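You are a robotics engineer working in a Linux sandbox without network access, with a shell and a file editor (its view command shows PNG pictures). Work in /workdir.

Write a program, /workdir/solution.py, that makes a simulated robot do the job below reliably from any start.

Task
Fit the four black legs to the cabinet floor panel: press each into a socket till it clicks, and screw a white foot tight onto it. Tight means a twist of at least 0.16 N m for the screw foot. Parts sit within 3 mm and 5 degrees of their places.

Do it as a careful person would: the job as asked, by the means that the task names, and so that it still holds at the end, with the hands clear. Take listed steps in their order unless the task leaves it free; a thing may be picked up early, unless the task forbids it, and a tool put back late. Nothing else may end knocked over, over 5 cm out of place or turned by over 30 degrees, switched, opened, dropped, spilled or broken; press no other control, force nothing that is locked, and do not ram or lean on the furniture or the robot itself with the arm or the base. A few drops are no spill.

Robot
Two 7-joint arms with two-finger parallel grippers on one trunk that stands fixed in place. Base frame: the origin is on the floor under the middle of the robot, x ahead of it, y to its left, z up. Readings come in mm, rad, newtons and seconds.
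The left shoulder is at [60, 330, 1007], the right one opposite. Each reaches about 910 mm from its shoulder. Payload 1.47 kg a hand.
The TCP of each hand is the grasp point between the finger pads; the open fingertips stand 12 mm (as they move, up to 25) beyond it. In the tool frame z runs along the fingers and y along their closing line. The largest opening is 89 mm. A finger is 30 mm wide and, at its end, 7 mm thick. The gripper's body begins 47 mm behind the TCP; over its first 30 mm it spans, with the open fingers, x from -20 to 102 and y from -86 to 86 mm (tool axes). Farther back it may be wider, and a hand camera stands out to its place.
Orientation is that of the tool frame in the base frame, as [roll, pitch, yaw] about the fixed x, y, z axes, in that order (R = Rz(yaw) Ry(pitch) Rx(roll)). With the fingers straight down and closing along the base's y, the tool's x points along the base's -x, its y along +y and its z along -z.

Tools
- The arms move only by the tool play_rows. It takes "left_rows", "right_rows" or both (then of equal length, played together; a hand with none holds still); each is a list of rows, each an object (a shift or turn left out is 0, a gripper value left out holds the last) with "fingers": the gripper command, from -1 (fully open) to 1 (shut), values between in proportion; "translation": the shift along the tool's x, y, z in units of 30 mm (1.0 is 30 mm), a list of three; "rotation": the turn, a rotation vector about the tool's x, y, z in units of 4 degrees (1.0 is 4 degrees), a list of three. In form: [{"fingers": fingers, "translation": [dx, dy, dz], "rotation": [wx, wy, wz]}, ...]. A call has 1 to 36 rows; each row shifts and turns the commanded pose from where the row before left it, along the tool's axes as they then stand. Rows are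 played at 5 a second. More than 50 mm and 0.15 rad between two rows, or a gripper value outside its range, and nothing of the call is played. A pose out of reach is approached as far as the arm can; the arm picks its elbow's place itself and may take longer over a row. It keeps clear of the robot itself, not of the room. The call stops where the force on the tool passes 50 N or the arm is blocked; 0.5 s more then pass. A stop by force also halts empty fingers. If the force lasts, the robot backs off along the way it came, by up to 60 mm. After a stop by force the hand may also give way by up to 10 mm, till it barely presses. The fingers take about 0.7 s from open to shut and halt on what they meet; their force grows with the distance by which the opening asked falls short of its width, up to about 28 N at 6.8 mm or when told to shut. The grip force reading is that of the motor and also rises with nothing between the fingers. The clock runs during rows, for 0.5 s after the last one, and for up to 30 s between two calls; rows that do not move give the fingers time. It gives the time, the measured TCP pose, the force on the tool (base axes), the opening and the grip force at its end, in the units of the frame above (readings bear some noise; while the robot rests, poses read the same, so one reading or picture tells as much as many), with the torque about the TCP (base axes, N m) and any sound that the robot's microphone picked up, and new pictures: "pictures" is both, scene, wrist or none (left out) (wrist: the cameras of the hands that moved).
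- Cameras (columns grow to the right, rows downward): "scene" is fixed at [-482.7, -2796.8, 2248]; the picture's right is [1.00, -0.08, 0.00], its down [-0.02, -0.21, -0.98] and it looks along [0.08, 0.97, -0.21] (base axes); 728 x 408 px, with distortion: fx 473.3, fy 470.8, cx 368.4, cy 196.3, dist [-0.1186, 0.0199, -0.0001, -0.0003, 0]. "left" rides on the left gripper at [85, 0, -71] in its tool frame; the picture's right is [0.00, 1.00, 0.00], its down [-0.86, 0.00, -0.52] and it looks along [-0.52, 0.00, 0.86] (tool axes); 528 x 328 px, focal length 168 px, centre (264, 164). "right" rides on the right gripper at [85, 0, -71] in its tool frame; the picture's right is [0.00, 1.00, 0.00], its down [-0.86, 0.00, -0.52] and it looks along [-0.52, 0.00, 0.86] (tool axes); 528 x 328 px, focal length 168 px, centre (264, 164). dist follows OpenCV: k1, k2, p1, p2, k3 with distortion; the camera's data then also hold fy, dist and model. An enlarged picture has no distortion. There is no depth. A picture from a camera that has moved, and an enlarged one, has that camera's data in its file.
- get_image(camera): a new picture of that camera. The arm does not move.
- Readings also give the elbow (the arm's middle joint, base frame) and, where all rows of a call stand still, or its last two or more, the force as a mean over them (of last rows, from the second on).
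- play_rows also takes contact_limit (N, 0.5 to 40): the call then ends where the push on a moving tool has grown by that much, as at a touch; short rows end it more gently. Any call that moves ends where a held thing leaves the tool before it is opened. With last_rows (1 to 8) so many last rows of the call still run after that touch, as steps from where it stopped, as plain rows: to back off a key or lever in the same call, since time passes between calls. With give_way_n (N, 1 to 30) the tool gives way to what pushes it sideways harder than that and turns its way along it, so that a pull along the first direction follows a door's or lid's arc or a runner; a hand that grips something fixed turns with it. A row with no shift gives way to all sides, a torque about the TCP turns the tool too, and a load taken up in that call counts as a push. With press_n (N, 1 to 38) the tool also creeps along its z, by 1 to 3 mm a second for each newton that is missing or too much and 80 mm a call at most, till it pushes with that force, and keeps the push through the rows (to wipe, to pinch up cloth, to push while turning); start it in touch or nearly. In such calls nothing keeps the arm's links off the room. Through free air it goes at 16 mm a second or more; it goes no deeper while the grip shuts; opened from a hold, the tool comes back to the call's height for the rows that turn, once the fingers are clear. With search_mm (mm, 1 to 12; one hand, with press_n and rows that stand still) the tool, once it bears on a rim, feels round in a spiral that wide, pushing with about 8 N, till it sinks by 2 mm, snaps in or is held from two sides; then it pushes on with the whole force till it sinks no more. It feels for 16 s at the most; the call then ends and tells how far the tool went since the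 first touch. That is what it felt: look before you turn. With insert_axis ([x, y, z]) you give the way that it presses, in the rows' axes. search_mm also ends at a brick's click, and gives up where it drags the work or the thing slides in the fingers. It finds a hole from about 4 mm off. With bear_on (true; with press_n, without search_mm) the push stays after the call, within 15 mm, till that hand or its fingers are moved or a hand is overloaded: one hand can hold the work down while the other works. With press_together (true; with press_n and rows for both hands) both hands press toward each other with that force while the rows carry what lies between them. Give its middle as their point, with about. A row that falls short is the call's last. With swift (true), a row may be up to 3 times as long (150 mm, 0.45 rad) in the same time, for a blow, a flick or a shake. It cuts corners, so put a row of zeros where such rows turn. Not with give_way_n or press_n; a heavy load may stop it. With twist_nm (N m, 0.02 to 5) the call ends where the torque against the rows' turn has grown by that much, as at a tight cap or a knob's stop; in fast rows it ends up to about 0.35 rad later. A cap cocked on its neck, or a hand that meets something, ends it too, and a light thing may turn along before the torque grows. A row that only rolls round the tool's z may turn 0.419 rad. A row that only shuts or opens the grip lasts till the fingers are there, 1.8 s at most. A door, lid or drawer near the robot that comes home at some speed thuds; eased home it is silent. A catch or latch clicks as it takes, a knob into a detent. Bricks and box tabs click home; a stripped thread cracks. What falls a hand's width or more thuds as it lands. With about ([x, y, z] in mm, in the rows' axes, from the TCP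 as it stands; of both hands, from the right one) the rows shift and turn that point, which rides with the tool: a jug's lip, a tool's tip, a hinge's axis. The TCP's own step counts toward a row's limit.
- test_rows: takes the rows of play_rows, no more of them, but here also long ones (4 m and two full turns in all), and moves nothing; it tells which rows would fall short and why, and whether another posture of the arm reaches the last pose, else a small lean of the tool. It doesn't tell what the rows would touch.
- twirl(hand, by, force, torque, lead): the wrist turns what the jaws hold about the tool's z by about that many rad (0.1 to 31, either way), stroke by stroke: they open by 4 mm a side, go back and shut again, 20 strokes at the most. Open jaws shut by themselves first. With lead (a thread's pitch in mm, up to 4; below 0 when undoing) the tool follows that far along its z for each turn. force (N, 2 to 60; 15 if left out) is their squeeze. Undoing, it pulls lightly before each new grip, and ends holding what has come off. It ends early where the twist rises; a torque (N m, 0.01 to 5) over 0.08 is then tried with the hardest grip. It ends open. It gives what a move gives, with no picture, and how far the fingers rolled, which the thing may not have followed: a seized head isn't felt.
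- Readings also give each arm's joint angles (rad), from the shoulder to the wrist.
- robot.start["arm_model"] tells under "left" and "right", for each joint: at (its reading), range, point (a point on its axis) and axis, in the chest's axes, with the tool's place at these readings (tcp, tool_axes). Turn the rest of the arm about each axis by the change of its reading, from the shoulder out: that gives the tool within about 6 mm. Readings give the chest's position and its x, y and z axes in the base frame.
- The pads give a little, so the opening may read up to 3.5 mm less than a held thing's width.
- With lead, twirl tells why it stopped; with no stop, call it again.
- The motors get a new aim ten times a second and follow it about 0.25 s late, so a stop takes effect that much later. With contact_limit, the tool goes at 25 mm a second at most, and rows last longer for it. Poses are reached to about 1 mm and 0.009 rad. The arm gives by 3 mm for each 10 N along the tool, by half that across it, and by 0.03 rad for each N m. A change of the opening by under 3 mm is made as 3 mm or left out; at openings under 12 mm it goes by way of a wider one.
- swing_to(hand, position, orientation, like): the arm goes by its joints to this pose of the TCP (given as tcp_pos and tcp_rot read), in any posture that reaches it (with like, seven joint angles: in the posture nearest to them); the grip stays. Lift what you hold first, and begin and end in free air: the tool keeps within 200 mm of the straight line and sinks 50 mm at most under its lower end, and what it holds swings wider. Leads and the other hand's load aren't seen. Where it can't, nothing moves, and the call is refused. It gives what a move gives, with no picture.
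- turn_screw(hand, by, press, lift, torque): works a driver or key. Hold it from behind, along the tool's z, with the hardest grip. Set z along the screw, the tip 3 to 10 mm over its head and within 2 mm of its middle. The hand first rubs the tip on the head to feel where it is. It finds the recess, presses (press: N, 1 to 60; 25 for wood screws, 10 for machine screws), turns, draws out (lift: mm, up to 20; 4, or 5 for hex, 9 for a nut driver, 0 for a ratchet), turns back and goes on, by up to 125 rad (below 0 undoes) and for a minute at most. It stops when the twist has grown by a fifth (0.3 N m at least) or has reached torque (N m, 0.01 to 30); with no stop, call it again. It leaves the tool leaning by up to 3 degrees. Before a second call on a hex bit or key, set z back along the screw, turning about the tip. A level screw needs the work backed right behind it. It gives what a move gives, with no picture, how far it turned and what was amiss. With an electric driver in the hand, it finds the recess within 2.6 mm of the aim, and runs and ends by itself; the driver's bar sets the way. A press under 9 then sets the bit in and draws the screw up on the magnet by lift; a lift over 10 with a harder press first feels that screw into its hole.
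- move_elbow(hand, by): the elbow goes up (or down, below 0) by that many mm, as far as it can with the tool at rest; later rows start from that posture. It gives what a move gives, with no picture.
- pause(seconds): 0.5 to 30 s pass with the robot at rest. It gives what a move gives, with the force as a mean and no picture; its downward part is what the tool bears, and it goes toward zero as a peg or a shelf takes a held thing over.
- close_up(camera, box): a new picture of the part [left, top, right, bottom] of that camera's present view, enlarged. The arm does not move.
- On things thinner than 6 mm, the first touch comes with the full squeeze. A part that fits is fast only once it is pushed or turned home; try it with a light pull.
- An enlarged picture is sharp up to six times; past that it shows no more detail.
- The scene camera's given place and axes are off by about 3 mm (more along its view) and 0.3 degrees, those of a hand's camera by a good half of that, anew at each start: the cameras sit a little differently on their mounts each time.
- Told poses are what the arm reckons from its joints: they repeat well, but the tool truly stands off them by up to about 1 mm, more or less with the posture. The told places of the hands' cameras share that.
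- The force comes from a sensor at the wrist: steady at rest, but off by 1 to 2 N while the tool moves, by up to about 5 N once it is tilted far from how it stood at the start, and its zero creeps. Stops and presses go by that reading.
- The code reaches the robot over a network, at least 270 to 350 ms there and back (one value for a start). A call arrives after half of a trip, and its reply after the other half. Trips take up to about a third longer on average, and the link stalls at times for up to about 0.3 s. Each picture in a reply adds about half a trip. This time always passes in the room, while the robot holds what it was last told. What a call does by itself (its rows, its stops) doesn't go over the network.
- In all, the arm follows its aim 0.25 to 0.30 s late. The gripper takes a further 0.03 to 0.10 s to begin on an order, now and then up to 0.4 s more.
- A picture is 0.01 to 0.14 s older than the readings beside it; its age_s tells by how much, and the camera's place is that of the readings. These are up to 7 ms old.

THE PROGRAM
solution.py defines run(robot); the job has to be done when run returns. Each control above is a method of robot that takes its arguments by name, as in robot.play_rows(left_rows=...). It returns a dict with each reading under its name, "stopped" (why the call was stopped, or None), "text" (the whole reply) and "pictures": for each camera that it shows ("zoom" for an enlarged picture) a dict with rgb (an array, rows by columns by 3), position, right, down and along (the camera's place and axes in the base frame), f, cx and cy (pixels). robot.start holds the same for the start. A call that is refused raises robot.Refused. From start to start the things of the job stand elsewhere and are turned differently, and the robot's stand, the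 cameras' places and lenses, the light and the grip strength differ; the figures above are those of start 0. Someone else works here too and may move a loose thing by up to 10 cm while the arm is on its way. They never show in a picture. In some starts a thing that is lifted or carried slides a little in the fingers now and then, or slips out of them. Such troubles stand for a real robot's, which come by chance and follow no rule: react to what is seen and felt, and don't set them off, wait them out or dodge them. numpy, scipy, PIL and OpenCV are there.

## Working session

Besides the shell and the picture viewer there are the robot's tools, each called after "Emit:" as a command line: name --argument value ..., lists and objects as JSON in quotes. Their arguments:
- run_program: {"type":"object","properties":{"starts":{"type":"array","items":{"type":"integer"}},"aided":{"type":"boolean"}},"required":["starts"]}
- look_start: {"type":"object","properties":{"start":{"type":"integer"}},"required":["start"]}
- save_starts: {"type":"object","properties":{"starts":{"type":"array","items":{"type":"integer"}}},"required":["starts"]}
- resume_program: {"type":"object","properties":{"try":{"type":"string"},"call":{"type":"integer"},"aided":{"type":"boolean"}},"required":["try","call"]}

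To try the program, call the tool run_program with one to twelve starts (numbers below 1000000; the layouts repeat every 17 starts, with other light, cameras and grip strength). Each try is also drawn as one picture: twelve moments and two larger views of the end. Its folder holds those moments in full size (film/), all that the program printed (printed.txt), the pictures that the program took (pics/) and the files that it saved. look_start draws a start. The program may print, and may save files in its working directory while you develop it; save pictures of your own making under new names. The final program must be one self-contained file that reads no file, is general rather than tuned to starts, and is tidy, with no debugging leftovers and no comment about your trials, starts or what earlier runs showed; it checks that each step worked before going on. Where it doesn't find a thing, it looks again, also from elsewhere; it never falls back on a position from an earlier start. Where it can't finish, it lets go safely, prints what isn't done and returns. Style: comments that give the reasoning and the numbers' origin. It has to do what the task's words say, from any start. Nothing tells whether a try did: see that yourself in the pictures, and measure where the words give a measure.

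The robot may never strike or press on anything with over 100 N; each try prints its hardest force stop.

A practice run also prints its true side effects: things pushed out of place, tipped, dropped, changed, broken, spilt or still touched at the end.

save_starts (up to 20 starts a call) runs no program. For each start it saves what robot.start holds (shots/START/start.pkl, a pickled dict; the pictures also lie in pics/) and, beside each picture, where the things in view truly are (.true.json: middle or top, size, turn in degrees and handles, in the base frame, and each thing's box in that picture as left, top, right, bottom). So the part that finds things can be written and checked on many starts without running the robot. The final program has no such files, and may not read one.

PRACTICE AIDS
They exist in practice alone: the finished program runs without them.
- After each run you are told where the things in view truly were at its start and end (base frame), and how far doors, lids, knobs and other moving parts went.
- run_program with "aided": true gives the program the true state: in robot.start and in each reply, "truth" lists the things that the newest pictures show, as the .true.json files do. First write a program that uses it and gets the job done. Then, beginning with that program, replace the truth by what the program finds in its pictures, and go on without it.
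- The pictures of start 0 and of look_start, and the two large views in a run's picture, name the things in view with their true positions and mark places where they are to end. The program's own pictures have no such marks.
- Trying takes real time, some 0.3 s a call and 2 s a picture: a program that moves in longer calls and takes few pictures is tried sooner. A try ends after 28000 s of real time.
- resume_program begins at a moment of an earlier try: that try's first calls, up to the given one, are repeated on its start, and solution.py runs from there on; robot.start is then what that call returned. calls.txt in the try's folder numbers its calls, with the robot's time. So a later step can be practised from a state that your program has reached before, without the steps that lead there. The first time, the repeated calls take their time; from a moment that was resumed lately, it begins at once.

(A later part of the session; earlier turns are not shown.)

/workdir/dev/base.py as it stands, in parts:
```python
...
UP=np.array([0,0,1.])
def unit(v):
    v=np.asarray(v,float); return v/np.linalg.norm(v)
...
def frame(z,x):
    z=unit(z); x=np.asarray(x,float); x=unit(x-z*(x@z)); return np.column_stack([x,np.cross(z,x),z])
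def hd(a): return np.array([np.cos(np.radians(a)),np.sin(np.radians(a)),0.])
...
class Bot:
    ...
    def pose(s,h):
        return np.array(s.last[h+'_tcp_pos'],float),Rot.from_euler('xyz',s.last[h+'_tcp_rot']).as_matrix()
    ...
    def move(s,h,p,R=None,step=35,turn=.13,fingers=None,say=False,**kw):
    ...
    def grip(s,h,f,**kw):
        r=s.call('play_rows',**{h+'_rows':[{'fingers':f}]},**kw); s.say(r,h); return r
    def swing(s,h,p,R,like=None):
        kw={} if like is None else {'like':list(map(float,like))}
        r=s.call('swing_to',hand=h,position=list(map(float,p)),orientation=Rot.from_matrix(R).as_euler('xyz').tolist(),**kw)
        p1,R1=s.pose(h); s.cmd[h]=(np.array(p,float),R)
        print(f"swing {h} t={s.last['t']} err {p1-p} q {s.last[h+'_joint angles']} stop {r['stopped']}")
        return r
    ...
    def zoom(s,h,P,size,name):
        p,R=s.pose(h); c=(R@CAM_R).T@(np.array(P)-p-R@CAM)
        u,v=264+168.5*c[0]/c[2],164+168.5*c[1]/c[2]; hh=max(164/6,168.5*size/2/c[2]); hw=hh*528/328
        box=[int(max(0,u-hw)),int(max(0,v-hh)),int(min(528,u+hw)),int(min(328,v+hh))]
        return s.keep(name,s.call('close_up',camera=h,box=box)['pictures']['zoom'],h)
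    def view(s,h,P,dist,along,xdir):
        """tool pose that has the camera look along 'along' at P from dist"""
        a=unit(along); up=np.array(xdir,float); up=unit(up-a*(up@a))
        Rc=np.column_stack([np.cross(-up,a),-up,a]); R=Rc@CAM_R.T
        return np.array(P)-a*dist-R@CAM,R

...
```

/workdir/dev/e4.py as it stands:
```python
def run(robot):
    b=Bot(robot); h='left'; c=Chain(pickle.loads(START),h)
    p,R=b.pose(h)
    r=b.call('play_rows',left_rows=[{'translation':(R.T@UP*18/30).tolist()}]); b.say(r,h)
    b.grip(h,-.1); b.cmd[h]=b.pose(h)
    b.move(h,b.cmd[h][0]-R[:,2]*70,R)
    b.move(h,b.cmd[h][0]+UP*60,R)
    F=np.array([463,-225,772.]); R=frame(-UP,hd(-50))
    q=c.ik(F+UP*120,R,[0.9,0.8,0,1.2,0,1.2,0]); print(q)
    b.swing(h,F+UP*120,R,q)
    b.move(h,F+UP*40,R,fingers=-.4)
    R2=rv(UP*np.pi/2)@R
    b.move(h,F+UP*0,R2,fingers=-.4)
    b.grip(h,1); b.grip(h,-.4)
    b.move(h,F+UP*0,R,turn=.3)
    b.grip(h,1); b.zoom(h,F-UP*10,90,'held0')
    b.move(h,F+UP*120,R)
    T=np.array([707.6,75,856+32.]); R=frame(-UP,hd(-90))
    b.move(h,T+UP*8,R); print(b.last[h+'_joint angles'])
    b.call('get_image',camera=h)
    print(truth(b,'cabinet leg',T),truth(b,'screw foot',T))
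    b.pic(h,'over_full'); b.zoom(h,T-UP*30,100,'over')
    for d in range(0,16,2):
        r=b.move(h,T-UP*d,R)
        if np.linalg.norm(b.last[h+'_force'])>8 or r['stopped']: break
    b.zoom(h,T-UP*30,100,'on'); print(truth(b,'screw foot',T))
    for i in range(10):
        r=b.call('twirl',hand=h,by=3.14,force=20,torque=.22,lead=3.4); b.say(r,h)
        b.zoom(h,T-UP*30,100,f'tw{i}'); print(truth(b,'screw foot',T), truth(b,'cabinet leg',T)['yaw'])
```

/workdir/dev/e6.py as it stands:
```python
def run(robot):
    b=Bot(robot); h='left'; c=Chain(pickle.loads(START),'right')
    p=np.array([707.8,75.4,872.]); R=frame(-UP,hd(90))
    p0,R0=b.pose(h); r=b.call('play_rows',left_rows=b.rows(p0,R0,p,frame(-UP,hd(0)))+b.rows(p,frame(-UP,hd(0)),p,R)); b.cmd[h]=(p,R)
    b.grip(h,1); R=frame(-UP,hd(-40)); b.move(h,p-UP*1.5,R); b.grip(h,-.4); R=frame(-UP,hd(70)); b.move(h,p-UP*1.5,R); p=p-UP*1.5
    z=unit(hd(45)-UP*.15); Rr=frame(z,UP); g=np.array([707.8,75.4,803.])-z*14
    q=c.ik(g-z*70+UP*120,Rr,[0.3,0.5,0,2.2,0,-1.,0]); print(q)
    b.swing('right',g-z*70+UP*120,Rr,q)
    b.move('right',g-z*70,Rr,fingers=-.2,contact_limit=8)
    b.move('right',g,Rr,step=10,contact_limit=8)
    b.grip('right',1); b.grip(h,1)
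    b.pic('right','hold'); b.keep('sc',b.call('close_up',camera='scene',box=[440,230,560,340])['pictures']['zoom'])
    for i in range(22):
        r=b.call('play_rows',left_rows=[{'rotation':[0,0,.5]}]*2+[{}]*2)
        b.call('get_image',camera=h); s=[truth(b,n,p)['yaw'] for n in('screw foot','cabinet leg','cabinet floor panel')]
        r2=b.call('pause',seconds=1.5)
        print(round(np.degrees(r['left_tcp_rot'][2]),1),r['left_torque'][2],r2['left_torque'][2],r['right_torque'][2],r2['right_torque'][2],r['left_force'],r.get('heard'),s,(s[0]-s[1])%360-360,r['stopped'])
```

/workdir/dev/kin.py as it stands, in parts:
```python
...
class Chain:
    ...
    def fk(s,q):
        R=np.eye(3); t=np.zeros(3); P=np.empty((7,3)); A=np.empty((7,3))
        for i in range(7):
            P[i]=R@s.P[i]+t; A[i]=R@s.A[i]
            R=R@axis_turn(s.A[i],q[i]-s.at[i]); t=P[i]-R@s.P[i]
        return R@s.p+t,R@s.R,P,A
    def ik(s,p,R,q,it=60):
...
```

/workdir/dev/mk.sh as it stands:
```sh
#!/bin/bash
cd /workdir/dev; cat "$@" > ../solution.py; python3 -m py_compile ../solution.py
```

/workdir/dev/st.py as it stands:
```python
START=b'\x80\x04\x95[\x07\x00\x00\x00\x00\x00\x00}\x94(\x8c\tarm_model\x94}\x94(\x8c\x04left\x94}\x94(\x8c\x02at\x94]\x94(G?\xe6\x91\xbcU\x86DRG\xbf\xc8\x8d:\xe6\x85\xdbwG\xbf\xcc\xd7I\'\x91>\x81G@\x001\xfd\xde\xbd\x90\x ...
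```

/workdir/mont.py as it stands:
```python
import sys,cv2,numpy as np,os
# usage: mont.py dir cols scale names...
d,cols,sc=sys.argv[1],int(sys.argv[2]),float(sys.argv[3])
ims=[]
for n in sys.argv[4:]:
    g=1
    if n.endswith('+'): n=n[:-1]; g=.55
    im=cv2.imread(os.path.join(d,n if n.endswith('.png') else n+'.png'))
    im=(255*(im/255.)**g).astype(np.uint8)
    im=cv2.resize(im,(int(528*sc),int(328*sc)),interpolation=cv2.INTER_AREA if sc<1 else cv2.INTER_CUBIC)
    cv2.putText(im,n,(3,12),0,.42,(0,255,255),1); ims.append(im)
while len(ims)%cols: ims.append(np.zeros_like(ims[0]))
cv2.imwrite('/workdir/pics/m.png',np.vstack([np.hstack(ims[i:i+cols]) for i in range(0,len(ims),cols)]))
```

Emit:
resume_program --try "007_start1" --call 73 --aided true

```text
start 1: the program ran to its end; ended at 318 s after 78 calls; force stops 0; side effects: wj foot0 is still touched; picture: runs/012_start1/film.png
truly, at the start (base frame, mm): cabinet leg middle [776.0, 249.0, 757.0], turned -84.0 degrees; cabinet leg middle [391.0, 114.0, 757.0], turned 83.0 degrees; cabinet leg middle [609.0, 242.0, 757.0], turned 32.0 degrees; cabinet leg middle [741.0, 153.0, 757.0], turned 1.0 degrees; screw foot middle [463.0, -225.0, 756.0], turned 16.0 degrees; screw foot middle [621.0, -277.0, 756.0], turned 41.0 degrees; screw foot middle [877.0, -282.0, 756.0], turned 53.0 degrees; screw foot middle [739.0, -261.0, 756.0], turned -116.0 degrees; blue pipe stub middle [580.0, 345.0, 780.0], turned -90.0 degrees; red pipe stub middle [630.0, 345.0, 780.0], turned -90.0 degrees; blue pipe stub middle [580.0, 395.0, 780.0], turned -90.0 degrees; cabinet floor panel middle [645.0, -35.0, 759.0], turned -90.0 degrees; red pipe stub middle [630.0, 395.0, 780.0], turned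 -90.0 degrees; pipe block middle [605.0, 395.0, 752.0], turned -90.0 degrees; blue pipe stub middle [580.0, 445.0, 780.0], turned -90.0 degrees; pressure gauge middle [700.0, 355.0, 757.0], turned -90.0 degrees
truly, at the end (base frame, mm): cabinet leg middle [776.0, 249.0, 757.0], turned -84.0 degrees; cabinet leg middle [707.0, 75.0, 809.0], turned 66.0 degrees; cabinet leg middle [609.0, 242.0, 757.0], turned 32.0 degrees; cabinet leg middle [741.0, 153.0, 757.0], turned 1.0 degrees; screw foot middle [707.0, 75.0, 855.0], turned -61.0 degrees; screw foot middle [621.0, -277.0, 756.0], turned 41.0 degrees; screw foot middle [877.0, -282.0, 756.0], turned 53.0 degrees; screw foot middle [739.0, -261.0, 756.0], turned -116.0 degrees; cabinet floor panel middle [645.0, -35.0, 759.0], turned -90.0 degrees; cabinet leg leaflet middle [936.0, -3.0, 873.0], turned -90.0 degrees; red pipe stub middle [630.0, 345.0, 780.0], turned -90.0 degrees; pressure gauge middle [700.0, 355.0, 757.0], turned -90.0 degrees; blue pipe stub middle [580.0, 345.0, 780.0], turned -90.0 degrees; red pipe stub middle [630.0, 395.0, 780.0], turned -90.0 degrees; blue pipe stub middle [580.0, 395.0, 780.0], turned -90.0 degrees; pipe block middle [605.0, 395.0, 752.0], turned -90.0 degrees
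r': '50 N', 'stops so far': 1, 'stopped in row 1 (right hand)': 'the arm was blocked; the commanded pose is now the measured one'}
   | t: 215.1 | right_tcp_pos: [652.7, 16.3, 823.7] | right_tcp_rot: [3.098, -1.429, 0.827] | right_force: [0.9, 0.3, 1.2] | right_mean force: [0.79, 0.29, 1.11] | right_torque: [-0.1, 0.15, 0.11] | right_grip_width: 0.0 | right_grip_force: 22.6 | hardest press of base, trunk or arm so far: 50 N | stops so far: 1
   | t: 216.9 | left_tcp_pos: [707.3, 75.2, 870.6] | left_tcp_rot: [3.14, 0.005, 1.223] | left_force: [-0.1, 0.3, 0.0] | left_mean force: [-0.31, 0.15, 0.26] | left_torque: [-0.01, 0.02, 0.0] | left_grip_width: 47.5 | left_grip_force: 28.0 | hardest press of base, trunk or arm so far: 50 N | stops so far: 1
66.4 0.04 0.03 0.11 0.13 [0.0, -0.1, 0.0] None [23.0, 105.0, -90.0] -82.0 None
62.2 0.03 0.02 0.11 0.1 [-0.1, 0.1, -0.1] None [18.0, 105.0, -90.0] -87.0 None
58.2 0.03 0.03 0.1 0.09 [0.0, -0.5, -0.3] None [14.0, 105.0, -90.0] -91.0 None
54.1 0.04 0.03 0.09 0.1 [0.1, 0.0, -0.2] None [10.0, 105.0, -90.0] -95.0 None
50.2 0.03 0.03 0.08 0.08 [0.2, 0.1, -0.1] None [7.0, 105.0, -90.0] -98.0 None
46.2 0.03 0.03 0.09 0.09 [0.1, -0.2, -0.3] None [3.0, 105.0, -90.0] -102.0 None
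42.5 0.07 0.06 0.09 0.1 [0.0, 0.2, 0.1] None [-1.0, 105.0, -90.0] -106.0 None
38.2 0.07 0.06 0.1 0.1 [-0.1, 0.1, -0.1] None [-5.0, 104.0, -90.0] -109.0 None
34.2 0.07 0.06 0.11 0.09 [-0.1, -0.2, 0.0] None [-9.0, 102.0, -90.0] -111.0 None
30.4 0.06 0.05 0.08 0.09 [0.2, 0.0, -0.1] None [-13.0, 100.0, -90.0] -113.0 None
26.3 0.08 0.07 0.1 0.11 [0.3, 0.4, 0.0] None [-17.0, 97.0, -90.0] -114.0 None
22.2 0.07 0.06 0.09 0.1 [0.1, -0.2, 0.0] None [-21.0, 94.0, -90.0] -115.0 None
18.2 0.08 0.08 0.09 0.09 [0.0, -0.2, 0.3] None [-25.0, 91.0, -90.0] -116.0 None
14.2 0.06 0.06 0.09 0.09 [0.1, 0.2, -0.1] None [-29.0, 88.0, -90.0] -117.0 None
10.3 0.07 0.06 0.12 0.1 [0.1, -0.3, 0.0] None [-33.0, 85.0, -90.0] -118.0 None
6.3 0.07 0.06 0.08 0.07 [1.4, -0.4, 0.4] None [-37.0, 83.0, -90.0] -120.0 None
2.3 0.07 0.06 0.09 0.08 [0.7, -0.3, 0.2] None [-41.0, 80.0, -90.0] -121.0 None
-1.6 0.07 0.06 0.07 0.07 [0.4, -0.3, -0.2] None [-45.0, 78.0, -90.0] -123.0 None
-5.8 0.07 0.06 0.1 0.08 [0.7, -0.3, 0.2] None [-49.0, 74.0, -90.0] -123.0 None
-9.8 0.07 0.06 0.1 0.1 [0.2, -0.2, 0.1] None [-53.0, 72.0, -90.0] -125.0 None
-13.8 0.08 0.07 0.11 0.09 [0.4, -0.2, 0.2] None [-57.0, 69.0, -90.0] -126.0 None
-17.8 0.07 0.06 0.1 0.08 [0.3, -0.1, 0.1] None [-61.0, 66.0, -90.0] -127.0 None
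```

```bash
cd /workdir; cut -c1-400 runs/012_start1/printed.txt | head -11; python3 mont.py runs/012_start1 2 1.2 hold sc
```

```text
   | t: 191.6 | left_tcp_pos: [708.0, 75.7, 872.3] | left_tcp_rot: [3.142, 0.002, 1.576] | left_force: [1.3, 1.8, -0.1] | left_mean force: [1.39, 0.69, -0.1] | left_torque: [0.08, 0.03, 0.0] | left_grip_width: 47.5 | left_grip_force: 27.4
move left t=196.1 to [707.8  75.4 870.5] err [-0.4 -0.8  0.6] rot [ 0.11 -0.01  0.18] F [0.9, -1.9, 2.1] w 47.5 stop None {}
   | t: 197.4 | left_tcp_pos: [707.3, 75.5, 870.2] | left_tcp_rot: [3.136, 0.0, -0.695] | left_force: [0.0, -0.3, -0.5] | left_mean force: [0.16, -0.7, 0.39] | left_torque: [0.05, 0.01, 0.0] | left_grip_width: 61.9 | left_grip_force: 0.0
move left t=201.4 to [707.8  75.4 870.5] err [-0.4 -0.4  0.5] rot [-0.3   0.01  0.24] F [0.1, 0.0, -0.1] w 61.9 stop None {}
[ 0.28  0.76  0.1   1.98 -0.49 -1.03  0.12]
swing right t=206.2 err [-0.56 -0.06 -0.16] q [0.693, 0.824, -0.435, 1.939, -0.466, -1.159, 0.476] stop None
move right t=211.9 to [649.06  16.66 815.46] err [ 1.24 -0.76  7.44] rot [-0.05 -0.56  0.03] F [0.8, 0.4, 1.1] w 52.9 stop None {'the right wrist leant on something, up to 47 N': '', 'hardest press of base, trunk or arm so far': '46 N'}
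move right t=213.6 to [698.01  65.61 805.08] err [-45.41 -48.91  18.22] rot [ 0.05 -0.53 -0.03] F [0.9, 0.2, 1.2] w 52.9 stop stopped in row 1 (right hand): the arm was blocked; the commanded pose is now the measured one {'the right wrist leant on something, up to 50 N': '', 'hardest press of base, trunk or arm so far': '50 N', 'stops so far': 1, 'stopped in row 1 (right hand)': 'the arm was block
   | t: 215.1 | right_tcp_pos: [652.7, 16.3, 823.7] | right_tcp_rot: [3.098, -1.429, 0.827] | right_force: [0.9, 0.3, 1.2] | right_mean force: [0.79, 0.29, 1.11] | right_torque: [-0.1, 0.15, 0.11] | right_grip_width: 0.0 | right_grip_force: 22.6 | hardest press of base, trunk or arm so far: 50 N | stops so far: 1
   | t: 216.9 | left_tcp_pos: [707.3, 75.2, 870.6] | left_tcp_rot: [3.14, 0.005, 1.223] | left_force: [-0.1, 0.3, 0.0] | left_mean force: [-0.31, 0.15, 0.26] | left_torque: [-0.01, 0.02, 0.0] | left_grip_width: 47.5 | left_grip_force: 28.0 | hardest press of base, trunk or arm so far: 50 N | stops so far: 1
66.4 0.04 0.03 0.11 0.13 [0.0, -0.1, 0.0] None [23.0, 105.0, -90.0] -82.0 None
```

View /workdir/pics/m.png

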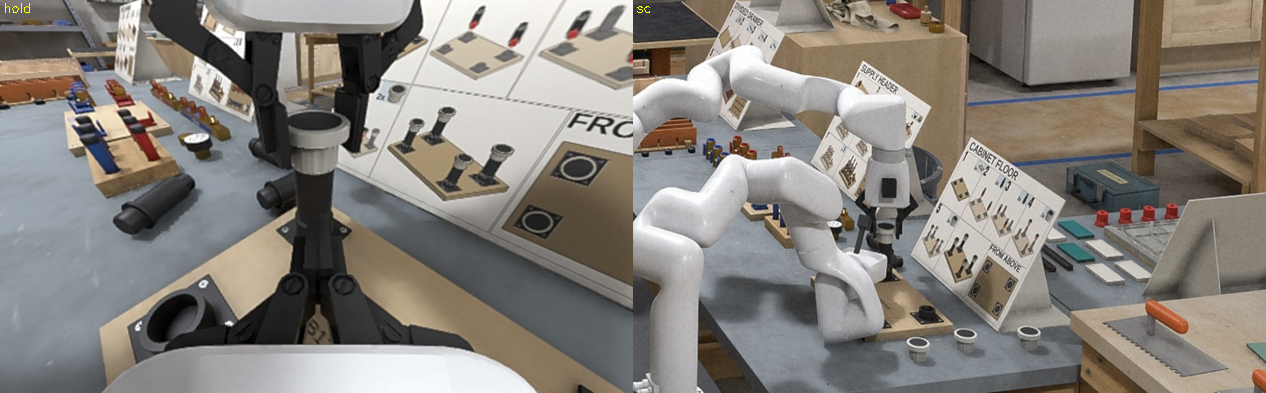

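```bash
cd /workdir/dev; python3 - <<'E'
s=open('e6.py').read()
s=s.replace("z=unit(hd(45)-UP*.15)","z=unit(hd(80)-UP*.25)").replace("[0.3,0.5,0,2.2,0,-1.,0]); print(q)","[0.1,1.,0,1.3,1.6,1.2,0]); print(q,c.fk(q)[2][4])")
s=s.replace("R=frame(-UP,hd(70))","R=frame(-UP,hd(110))").replace("frame(-UP,hd(-40))","frame(-UP,hd(-50))")
open('e6.py','w').write(s)
E
cat > t1.py <<'E'
exec(open('base.py').read()); exec(open('kin.py').read());exec(open('st.py').read())
c=Chain(pickle.loads(START),'right')
z=unit(hd(80)-UP*.25); Rr=frame(z,UP); g=np.array([707.8,75.4,803.])-z*14
for s in ([0.1,1.,0,1.3,1.6,1.2,0],[0.1,1.,0,1.3,-1.6,1.2,0],[0.1,1.,0,1.3,-1.6,1.2,1.5],[0.1,1.,0,1.3,1.6,1.2,1.5],[0.1,1.,0,1.3,-1.6,1.2,-1.5]):
  q=c.ik(g-z*70+UP*120,Rr,s)
  if q is not None:
    q2=c.ik(g,Rr,q); print(s,q,q2,c.fk(q2)[2][4])
E
python3 t1.py
```

```text
[0.1, 1.0, 0, 1.3, 1.6, 1.2, 0] [ 0.19  0.7   0.02  1.54  1.6   1.11 -2.2 ] [ 0.27  1.07  0.07  1.28  1.69  1.02 -2.34] [ 612.16 -151.68  917.48]
[0.1, 1.0, 0, 1.3, -1.6, 1.2, 0] [-0.67  1.66  1.56  1.62 -0.61  0.5  -1.11] [-0.43  1.89  1.52  1.35 -0.62  0.46 -1.33] [ 590.3  -165.17  849.11]
[0.1, 1.0, 0, 1.3, -1.6, 1.2, -1.5] [-0.58  1.17  1.23  1.62  0.52  0.48 -1.83] [-0.33  1.48  1.15  1.36  0.48  0.42 -1.99] [ 596.66 -154.36  896.12]
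```

```bash
cd /workdir/dev; sed -i 's/\[0.1,1.,0,1.3,1.6,1.2,0\]/[0.19,0.7,0,1.54,1.6,1.11,-2.2]/' e6.py; ./mk.sh base.py kin.py st.py e6.py
```

```text
(no output)
```

Emit:
resume_program --try "007_start1" --call 73 --aided true

```text
start 1: the program ran to its end; ended at 322 s after 78 calls; force stops 0; side effects: wj foot0 is still touched; wj leg1 is still touched; picture: runs/013_start1/film.png
truly, at the start (base frame, mm): cabinet leg middle [776.0, 249.0, 757.0], turned -84.0 degrees; cabinet leg middle [391.0, 114.0, 757.0], turned 83.0 degrees; cabinet leg middle [609.0, 242.0, 757.0], turned 32.0 degrees; cabinet leg middle [741.0, 153.0, 757.0], turned 1.0 degrees; screw foot middle [463.0, -225.0, 756.0], turned 16.0 degrees; screw foot middle [621.0, -277.0, 756.0], turned 41.0 degrees; screw foot middle [877.0, -282.0, 756.0], turned 53.0 degrees; screw foot middle [739.0, -261.0, 756.0], turned -116.0 degrees; blue pipe stub middle [580.0, 345.0, 780.0], turned -90.0 degrees; red pipe stub middle [630.0, 345.0, 780.0], turned -90.0 degrees; blue pipe stub middle [580.0, 395.0, 780.0], turned -90.0 degrees; cabinet floor panel middle [645.0, -35.0, 759.0], turned -90.0 degrees; red pipe stub middle [630.0, 395.0, 780.0], turned -90.0 degrees; pipe block middle [605.0, 395.0, 752.0], turned -90.0 degrees; blue pipe stub middle [580.0, 445.0, 780.0], turned -90.0 degrees; pressure gauge middle [700.0, 355.0, 757.0], turned -90.0 degrees
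truly, at the end (base frame, mm): cabinet leg middle [776.0, 249.0, 757.0], turned -84.0 degrees; cabinet leg middle [705.0, 72.0, 809.0], turned 77.0 degrees; cabinet leg middle [609.0, 242.0, 757.0], turned 32.0 degrees; cabinet leg middle [741.0, 153.0, 757.0], turned 1.0 degrees; screw foot middle [705.0, 72.0, 855.0], turned -52.0 degrees; screw foot middle [621.0, -277.0, 756.0], turned 41.0 degrees; screw foot middle [877.0, -282.0, 756.0], turned 53.0 degrees; screw foot middle [739.0, -261.0, 756.0], turned -116.0 degrees; cabinet floor panel middle [641.0, -37.0, 759.0], turned -91.0 degrees; cabinet leg leaflet middle [936.0, -3.0, 873.0], turned -90.0 degrees; red pipe stub middle [630.0, 345.0, 780.0], turned -90.0 degrees; pressure gauge middle [700.0, 355.0, 757.0], turned -90.0 degrees; blue pipe stub middle [580.0, 345.0, 780.0], turned -90.0 degrees; red pipe stub middle [630.0, 395.0, 780.0], turned -90.0 degrees; pipe block middle [605.0, 395.0, 752.0], turned -90.0 degrees; blue pipe stub middle [580.0, 395.0, 780.0], turned -90.0 degrees
5 823.37] err [0.05 0.25 0.23] rot [-0.03  0.08  0.01] F [-0.1, -0.5, 0.5] w 52.9 stop None {}
move right t=215.9 to [705.44  62.02 806.4 ] err [ 0.16  0.08 -0.6 ] rot [-0.15  0.11  0.12] F [0.0, -0.7, 0.4] w 52.9 stop None {}
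   | t: 218.0 | right_tcp_pos: [705.3, 61.9, 806.1] | right_tcp_rot: [-3.135, -1.325, 1.393] | right_force: [0.0, -0.7, 0.5] | right_mean force: [-0.08, -0.7, 0.57] | right_torque: [-0.01, 0.02, 0.07] | right_grip_width: 31.7 | right_grip_force: 28.7
   | t: 219.8 | left_tcp_pos: [708.2, 76.0, 870.6] | left_tcp_rot: [-3.138, 0.003, 1.92] | left_force: [0.8, 2.9, 0.0] | left_mean force: [0.3, 1.22, 0.28] | left_torque: [-0.02, 0.02, -0.02] | left_grip_width: 47.5 | left_grip_force: 27.8
106.2 0.01 0.01 0.09 0.1 [1.2, 3.2, 0.2] None [12.0, 105.0, -90.0] -93.0 None
102.3 0.0 0.02 0.08 0.04 [0.9, 3.1, 0.1] None [8.0, 105.0, -90.0] -97.0 None
98.3 0.01 0.0 0.07 0.08 [1.1, 3.3, 0.3] None [4.0, 105.0, -90.0] -101.0 None
94.3 0.09 0.06 0.03 0.05 [1.2, 2.8, 0.0] None [0.0, 105.0, -90.0] -105.0 None
90.5 0.12 0.1 0.02 0.03 [3.6, 2.0, -0.3] None [-4.0, 105.0, -90.0] -109.0 None
86.5 0.16 0.06 -0.02 0.05 [1.0, 2.6, 0.1] None [-8.0, 105.0, -90.0] -113.0 None
82.5 0.2 0.1 -0.06 0.0 [1.7, 2.2, 0.1] None [-12.0, 105.0, -90.0] -117.0 None
78.8 0.23 0.17 -0.11 -0.06 [1.5, 2.5, 0.0] None [-15.0, 105.0, -90.0] -120.0 None
74.5 0.28 0.27 -0.12 -0.12 [4.1, 0.9, -0.4] None [-20.0, 105.0, -90.0] -125.0 None
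70.5 0.27 0.18 -0.13 -0.05 [2.1, 2.6, 0.2] None [-24.0, 105.0, -90.0] -129.0 None
67.2 0.65 0.62 -0.48 -0.46 [2.0, 0.1, 0.0] None [-27.0, 102.0, -90.0] -129.0 None
63.3 0.64 0.59 -0.46 -0.42 [4.6, -1.0, 0.3] None [-30.0, 100.0, -90.0] -130.0 None
59.4 0.6 0.53 -0.4 -0.33 [5.1, -0.9, 0.2] None [-33.0, 97.0, -90.0] -130.0 None
55.1 0.56 0.52 -0.37 -0.34 [6.2, -2.0, 0.2] None [-36.0, 93.0, -91.0] -129.0 None
51.3 0.67 0.59 -0.47 -0.42 [5.8, -1.5, -0.2] None [-39.0, 90.0, -91.0] -129.0 None
47.4 0.74 0.67 -0.56 -0.48 [5.3, -0.7, 0.0] None [-41.0, 89.0, -91.0] -130.0 None
43.7 0.79 0.74 -0.62 -0.58 [5.1, -1.3, 0.0] None [-42.0, 87.0, -91.0] -129.0 None
39.2 0.65 0.51 -0.57 -0.43 [4.8, -1.6, -0.2] None [-42.0, 87.0, -91.0] -129.0 None
35.7 0.79 0.78 -0.63 -0.59 [5.1, -1.4, -0.1] None [-43.0, 86.0, -91.0] -129.0 None
31.3 0.74 0.68 -0.53 -0.47 [5.1, -2.0, -0.3] None [-46.0, 84.0, -91.0] -130.0 None
27.5 0.71 0.63 -0.51 -0.44 [5.9, -2.1, -0.2] None [-49.0, 81.0, -91.0] -130.0 None
23.1 0.63 0.59 -0.43 -0.41 [4.7, -3.0, 0.0] None [-52.0, 77.0, -91.0] -129.0 None
```

```bash
cd /workdir/dev; cat > e7.py <<'E'
def run(robot):
    b=Bot(robot); h='left'; c=Chain(robot.start,'right')
    P=np.array([500,110,900.]); R=frame(-UP,hd(180))
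    b.move(h,P+UP*100,R); b.move(h,P,R)
    p,Rr=b.view('right',P+UP*90,420,[0,1,0],[0,0,1]); print(p)
    q=c.ik(p,Rr,[0,.3,0,2.2,1.6,1.,-2.]); print(q,c.fk(q)[2][4])
    q0=np.array(b.last['right_joint angles']); qm=(q0+q)/2; pp,RR,_,_=c.fk(qm); print(pp)
    b.swing('right',pp+UP*40,RR,qm)
    b.swing('right',p,Rr,q)
    def shot(n,size=230,dz=70):
        z=b.zoom('right',P+UP*dz,size,n); z['tool']=b.pose(h); pickle.dump(z,open(n+'.pkl','wb'))
    shot('side',420,150)
    b.move(h,P,frame(-UP,hd(-90)))
    for w in (89,58,44,0):
        b.grip(h,1-2*w/89); shot(f'front{w}')
    b.move(h,P,frame(-UP,hd(0))); b.grip(h,0); shot('side2',420,150); shot('side3')
E
./mk.sh base.py kin.py e7.py
```

```text
(no output)
```

Emit:
run_program --starts '[2]'

```text
start 2: the program crashed; ended at 6 s after 4 calls; force stops 0; side effects: none; picture: runs/014_start2/film.png
truly, at the start (base frame, mm): cabinet leg middle [637.0, 177.0, 757.0], turned -139.0 degrees; cabinet leg middle [575.0, 213.0, 757.0], turned 120.0 degrees; cabinet leg middle [746.0, 180.0, 757.0], turned 40.0 degrees; cabinet leg middle [773.0, 264.0, 757.0], turned -113.0 degrees; screw foot middle [479.0, -220.0, 756.0], turned -74.0 degrees; screw foot middle [596.0, -252.0, 756.0], turned 7.0 degrees; screw foot middle [682.0, -256.0, 756.0], turned 163.0 degrees; screw foot middle [695.0, -339.0, 756.0], turned 55.0 degrees; blue pipe stub middle [580.0, 345.0, 780.0], turned -90.0 degrees; blue pipe stub middle [580.0, 395.0, 780.0], turned -90.0 degrees; red pipe stub middle [630.0, 345.0, 780.0], turned -90.0 degrees; red pipe stub middle [630.0, 395.0, 780.0], turned -90.0 degrees; blue pipe stub middle [580.0, 445.0, 780.0], turned -90.0 degrees; pipe block middle [605.0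, 395.0, 752.0], turned -90.0 degrees; red pipe stub middle [630.0, 445.0, 780.0], turned -90.0 degrees; pressure gauge middle [700.0, 355.0, 757.0], turned -90.0 degrees
truly, at the end (base frame, mm): cabinet leg middle [637.0, 177.0, 757.0], turned -139.0 degrees; cabinet leg middle [575.0, 213.0, 757.0], turned 120.0 degrees; cabinet leg middle [746.0, 180.0, 757.0], turned 40.0 degrees; cabinet leg middle [773.0, 264.0, 757.0], turned -113.0 degrees; screw foot middle [479.0, -220.0, 756.0], turned -74.0 degrees; screw foot middle [596.0, -252.0, 756.0], turned 7.0 degrees; screw foot middle [682.0, -256.0, 756.0], turned 163.0 degrees; screw foot middle [695.0, -339.0, 756.0], turned 55.0 degrees; cabinet floor panel middle [645.0, -35.0, 759.0], turned -90.0 degrees; blue pipe stub middle [580.0, 345.0, 780.0], turned -90.0 degrees; red pipe stub middle [630.0, 345.0, 780.0], turned -90.0 degrees; blue pipe stub middle [580.0, 395.0, 780.0], turned -90.0 degrees; red pipe stub middle [630.0, 395.0, 780.0], turned -90.0 degrees; pipe block middle [605.0, 395.0, 752.0], turned -90.0 degrees; pressure gauge middle [700.0, 355.0, 757.0], turned -90.0 degrees; blue pipe stub middle [580.0, 445.0, 780.0], turned -90.0 degrees
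move left t=1.6 to [ 500.  110. 1000.] err [-0.5 -0.5  0.3] rot [ 0.09  0.11 -0.03] F [0.3, 0.3, 0.2] w 88.9 stop None {'head pan, tilt': [-0.086, 0.883]}
move left t=3.2 to [500. 110. 900.] err [-0.3  0.2 -0.6] rot [ 0.09  0.11 -0.03] F [0.2, 0.2, 0.1] w 88.9 stop None {'head pan, tilt': [-0.086, 0.883]}
[ 500.   -205.28  953.95]
[-0.3   0.76  0.01  2.04  1.5   2.17 -2.74] [ 470.11 -452.63  886.25]
[ 324.8  -155.86  988.41]
swing right t=5.4 err [ 0.1  -0.14  0.19] q [0.574, 0.023, -0.426, 1.998, 0.541, 1.946, -2.527] stop None
Traceback (most recent call last):
  File "solution.py", line 111, in run
    b.swing('right',p,Rr,q)
    ~~~~~~~^^^^^^^^^^^^^^^^
  File "solution.py", line 51, in swing
    r=s.call('swing_to',hand=h,position=list(map(float,p)),orientation=Rot.from_matrix(R).as_euler('xyz').tolist(),**kw)
  File "solution.py", line 16, in call
    r=getattr(s.r,name)(**kw)
Refused: it found no way there; nothing moved
```

```bash
cd /workdir; ls; ls dev runs; cat dev/base.py; cat dev/kin.py; cat dev/mk.sh
```

```text
__pycache__
dev
kin0.py
meas.py
mont.py
pics
runs
shots
show_truth.py
solution.py
start0
dev:
base.py
e1.py
e2.py
e3.py
e4.py
e5.py
e6.py
e7.py
kin.py
mk.sh
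st.py
t1.py

runs:
002_start2
003_start1
004_start1
005_start1
006_start1
007_start1
008_start1
009_start1
010_start1
011_start1
012_start1
013_start1
014_start2
import numpy as np, cv2, pickle
from scipy.spatial.transform import Rotation as Rot
np.set_printoptions(precision=2,suppress=True,linewidth=170)
UP=np.array([0,0,1.])
def unit(v):
    v=np.asarray(v,float); return v/np.linalg.norm(v)
def rv(v): return Rot.from_rotvec(v).as_matrix()
def frame(z,x):
    z=unit(z); x=np.asarray(x,float); x=unit(x-z*(x@z)); return np.column_stack([x,np.cross(z,x),z])
def hd(a): return np.array([np.cos(np.radians(a)),np.sin(np.radians(a)),0.])
CAM=np.array([85,0,-71.]); CAM_R=np.column_stack([[0,1,0],unit([-.856,0,-.517]),unit([-.517,0,.856])])
class Bot:
    def __init__(s,robot):
        s.r=robot; s.last=dict(robot.start); s.cmd={h:s.pose(h) for h in('left','right')}
    def call(s,name,**kw):
        r=getattr(s.r,name)(**kw)
        for k,v in r.items():
            if k not in('pictures',): s.last[k]=v
        return r
    def pose(s,h):
        return np.array(s.last[h+'_tcp_pos'],float),Rot.from_euler('xyz',s.last[h+'_tcp_rot']).as_matrix()
    def rows(s,p0,R0,p1,R1,step=35,turn=.13,fingers=None):
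        w=Rot.from_matrix(R0.T@R1).as_rotvec()
        n=int(max(1,np.ceil(np.linalg.norm(p1-p0)/step),np.ceil(np.linalg.norm(w)/turn)))
        out=[]
        for i in range(n):
            R=R0@rv(w*i/n)
            d={'translation':(R.T@(p1-p0)/n/30).tolist(),'rotation':(w/n/np.radians(4)).tolist()}
            if fingers is not None: d['fingers']=fingers
            out.append(d)
        return out
    def move(s,h,p,R=None,step=35,turn=.13,fingers=None,say=False,**kw):
        p0,R0=s.cmd[h]; p=np.array(p,float)
        if R is None: R=R0
        rows=s.rows(p0,R0,p,R,step,turn,fingers)
        for i in range(0,len(rows),36):
            r=s.call('play_rows',**{h+'_rows':rows[i:i+36]},**kw)
            if r['stopped']: break
        p1,R1=s.pose(h)
        s.cmd[h]=(p1,R1) if r['stopped'] or np.linalg.norm(p1-p)>20 else (p,R)
        print(f"move {h} t={s.last['t']} to {p} err {p1-p} rot {np.degrees(Rot.from_matrix(R1@R.T).as_rotvec())} F {s.last[h+'_force']} w {s.last[h+'_grip_width']} stop {r['stopped']} { {k:v for k,v in r.items() if not k.startswith(('left','right','chest')) and k not in ('t','text','stopped','pictures','truth')} }")
        if say: s.say(r,h)
        return r
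    def say(s,r,h):
        o='right' if h=='left' else 'left'
        print('   | '+' | '.join(l for l in r['text'].split('\n') if not l.startswith((o,'chest',h+'_elbow',h+'_joint',h+' joints'))))
    def grip(s,h,f,**kw):
        r=s.call('play_rows',**{h+'_rows':[{'fingers':f}]},**kw); s.say(r,h); return r
    def swing(s,h,p,R,like=None):
        kw={} if like is None else {'like':list(map(float,like))}
        r=s.call('swing_to',hand=h,position=list(map(float,p)),orientation=Rot.from_matrix(R).as_euler('xyz').tolist(),**kw)
        p1,R1=s.pose(h); s.cmd[h]=(np.array(p,float),R)
        print(f"swing {h} t={s.last['t']} err {p1-p} q {s.last[h+'_joint angles']} stop {r['stopped']}")
        return r
    def keep(s,name,pic,h=None):
        pic=dict(pic)
        if h: pic['tool']=s.pose(h)
        pickle.dump(pic,open(name+'.pkl','wb')); cv2.imwrite(name+'.png',pic['rgb'][:,:,::-1]); return pic
    def pic(s,h,name):
        return s.keep(name,s.call('get_image',camera=h)['pictures'][h],h if h!='scene' else None)
    def zoom(s,h,P,size,name):
        p,R=s.pose(h); c=(R@CAM_R).T@(np.array(P)-p-R@CAM)
        u,v=264+168.5*c[0]/c[2],164+168.5*c[1]/c[2]; hh=max(164/6,168.5*size/2/c[2]); hw=hh*528/328
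        box=[int(max(0,u-hw)),int(max(0,v-hh)),int(min(528,u+hw)),int(min(328,v+hh))]
        return s.keep(name,s.call('close_up',camera=h,box=box)['pictures']['zoom'],h)
    def view(s,h,P,dist,along,xdir):
        """tool pose that has the camera look along 'along' at P from dist"""
        a=unit(along); up=np.array(xdir,float); up=unit(up-a*(up@a))
        Rc=np.column_stack([np.cross(-up,a),-up,a]); R=Rc@CAM_R.T
        return np.array(P)-a*dist-R@CAM,R

def truth(b,name,near):
    T=[t for t in b.last['truth'] if t['name']==name]
    return min(T,key=lambda t:np.linalg.norm(np.array(t['centre'])[:2]-np.array(near)[:2])) if T else None
def axis_turn(a,t):
    x,y,z=a; c,s=np.cos(t),np.sin(t); C=1-c
    return np.array([[c+x*x*C,x*y*C-z*s,x*z*C+y*s],[x*y*C+z*s,c+y*y*C,y*z*C-x*s],[x*z*C-y*s,y*z*C+x*s,c+z*z*C]])
def rotvec(R):
    v=np.array([R[2,1]-R[1,2],R[0,2]-R[2,0],R[1,0]-R[0,1]])/2; s=np.linalg.norm(v); c=(np.trace(R)-1)/2
    if s<1e-6: return v if c>0 else Rot.from_matrix(R).as_rotvec()
    return v*np.arctan2(s,c)/s
class Chain:
    def __init__(s,start,h):
        m=start['arm_model'][h]; C=np.array(start['chest axes']).T; o=np.array(start['chest position'])
        s.at=np.array(m['at']); s.P=np.array(m['point'])@C.T+o; s.A=np.array([unit(a) for a in m['axis']])@C.T
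        s.p=C@m['tcp']+o; s.R=Rot.from_matrix(C@np.array(m['tool_axes']).T).as_matrix(); s.lo,s.hi=np.array(m['range']).T
    def fk(s,q):
        R=np.eye(3); t=np.zeros(3); P=np.empty((7,3)); A=np.empty((7,3))
        for i in range(7):
            P[i]=R@s.P[i]+t; A[i]=R@s.A[i]
            R=R@axis_turn(s.A[i],q[i]-s.at[i]); t=P[i]-R@s.P[i]
        return R@s.p+t,R@s.R,P,A
    def ik(s,p,R,q,it=60):
        q=np.array(q,float)
        for _ in range(it):
            p1,R1,P,A=s.fk(q)
            e=np.r_[(p-p1)/300,rotvec(R@R1.T)]
            if np.linalg.norm(e)<1e-3: return q
            J=np.vstack([np.cross(A,p1-P).T/300,A.T])
            d=J.T@np.linalg.solve(J@J.T+(1e-4+.02*e@e)*np.eye(6),e)
            q=np.clip(q+d*min(1,.5/np.abs(d).max()),s.lo+.1,s.hi-.1)
        return None
#!/bin/bash
cd /workdir/dev; cat "$@" > ../solution.py; python3 -m py_compile ../solution.py
```

```bash
cd /workdir; cat dev/e7.py; cat meas.py; cat mont.py; cat show_truth.py; cat runs/014/printed.txt; ls runs/014 runs/014/*
```

```text
def run(robot):
    b=Bot(robot); h='left'; c=Chain(robot.start,'right')
    P=np.array([500,110,900.]); R=frame(-UP,hd(180))
    b.move(h,P+UP*100,R); b.move(h,P,R)
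    p,Rr=b.view('right',P+UP*90,420,[0,1,0],[0,0,1]); print(p)
    q=c.ik(p,Rr,[0,.3,0,2.2,1.6,1.,-2.]); print(q,c.fk(q)[2][4])
    q0=np.array(b.last['right_joint angles']); qm=(q0+q)/2; pp,RR,_,_=c.fk(qm); print(pp)
    b.swing('right',pp+UP*40,RR,qm)
    b.swing('right',p,Rr,q)
    def shot(n,size=230,dz=70):
        z=b.zoom('right',P+UP*dz,size,n); z['tool']=b.pose(h); pickle.dump(z,open(n+'.pkl','wb'))
    shot('side',420,150)
    b.move(h,P,frame(-UP,hd(-90)))
    for w in (89,58,44,0):
        b.grip(h,1-2*w/89); shot(f'front{w}')
    b.move(h,P,frame(-UP,hd(0))); b.grip(h,0); shot('side2',420,150); shot('side3')
import pickle,numpy as np,cv2
np.set_printoptions(precision=2,suppress=True,linewidth=170)
def proj(p,X):
    d=np.asarray(X)-p['position']; z=d@p['along']
    return np.stack([p['cx']+p['f']*(d@p['right'])/z,p['cy']+p['f']*(d@p['down'])/z],-1)
def rect(p,O,a,b,na,nb,sc,g=.55,grid=5):
    A,B=np.meshgrid(np.arange(-na*sc,na*sc)/sc,np.arange(-nb*sc,nb*sc)/sc)
    uv=proj(p,np.array(O)+A[...,None]*np.array(a)+B[...,None]*np.array(b)).astype(np.float32)-.5
    im=cv2.remap(p['rgb'][:,:,::-1].copy(),uv[...,0],uv[...,1],cv2.INTER_CUBIC)
    im=(255*(im/255.)**g).astype(np.uint8); o=im.copy()
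    for i in range(-na,na+1):
        if i%grid==0: cv2.line(o,(int((i+na)*sc),0),(int((i+na)*sc),im.shape[0]),(0,0,255) if i%(2*grid)==0 else (0,200,0),1); cv2.putText(im,str(i),(int((i+na)*sc)+1,10),0,.35,(255,0,0))
    for i in range(-nb,nb+1):
        if i%grid==0: cv2.line(o,(0,int((i+nb)*sc)),(im.shape[1],int((i+nb)*sc)),(0,0,255) if i%(2*grid)==0 else (0,200,0),1); cv2.putText(im,str(i),(0,int((i+nb)*sc)-1),0,.35,(255,0,0))
    return cv2.addWeighted(im,.75,o,.25,0)
L=lambda d,n:pickle.load(open(f'runs/{d}/{n}.pkl','rb'))
if __name__=='__main__':
    d='003_start1'
    y=np.radians(83); u=np.array([np.cos(y),np.sin(y),0]); v=np.array([u[1],-u[0],0])
    a=rect(L(d,'leg_a'),[391,114,757],u,v,55,25,12)
    b=np.hstack([rect(L(d,'sock0'),[580,80,z],[0,1,0],[1,0,0],33,33,10) for z in (760,778)])
    cv2.imwrite('pics/m.png',np.vstack([a,b]))
    for n in ('leg_a','sock0','sock1','sock_side','foot_a','foot_b','foot_held'):
        p=L(d,n); print(n,p['position'],p['f'],p['tool'][1].T@(p['position']-p['tool'][0]),p['tool'][1].T@p['along'])
import sys,cv2,numpy as np,os
# usage: mont.py dir cols scale names...
d,cols,sc=sys.argv[1],int(sys.argv[2]),float(sys.argv[3])
ims=[]
for n in sys.argv[4:]:
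    g=1
    if n.endswith('+'): n=n[:-1]; g=.55
    im=cv2.imread(os.path.join(d,n if n.endswith('.png') else n+'.png'))
    im=(255*(im/255.)**g).astype(np.uint8)
    im=cv2.resize(im,(int(528*sc),int(328*sc)),interpolation=cv2.INTER_AREA if sc<1 else cv2.INTER_CUBIC)
    cv2.putText(im,n,(3,12),0,.42,(0,255,255),1); ims.append(im)
while len(ims)%cols: ims.append(np.zeros_like(ims[0]))
cv2.imwrite('/workdir/pics/m.png',np.vstack([np.hstack(ims[i:i+cols]) for i in range(0,len(ims),cols)]))
import json,glob,pickle,sys
for s in range(17):
    seen={}
    for c in ('scene','left','right'):
        for t in json.load(open(f'shots/{s}/pics/000_{c}.true.json'))['things']:
            seen[(t['name'],tuple(t['centre']))]=t
    d=pickle.load(open(f'shots/{s}/start.pkl','rb'))
    print('==',s,d['left_tcp_pos'],d['right_tcp_pos'],d['left_tcp_rot'],d['right_tcp_rot'],d['chest position'],d['pictures']['scene']['position'],d['pictures']['left']['f'],d['pictures']['right']['f'],d['pictures']['left']['rgb'].shape)
    for k,t in sorted(seen.items()):
        print('   ',t['name'],t['centre'],t['size'],t['yaw'],t['tilt'],t['foot_top_z'])cat: runs/014/printed.txt: No such file or directory
ls: cannot access 'runs/014': No such file or directory
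ls: cannot access 'runs/014/*': No such file or directory
```

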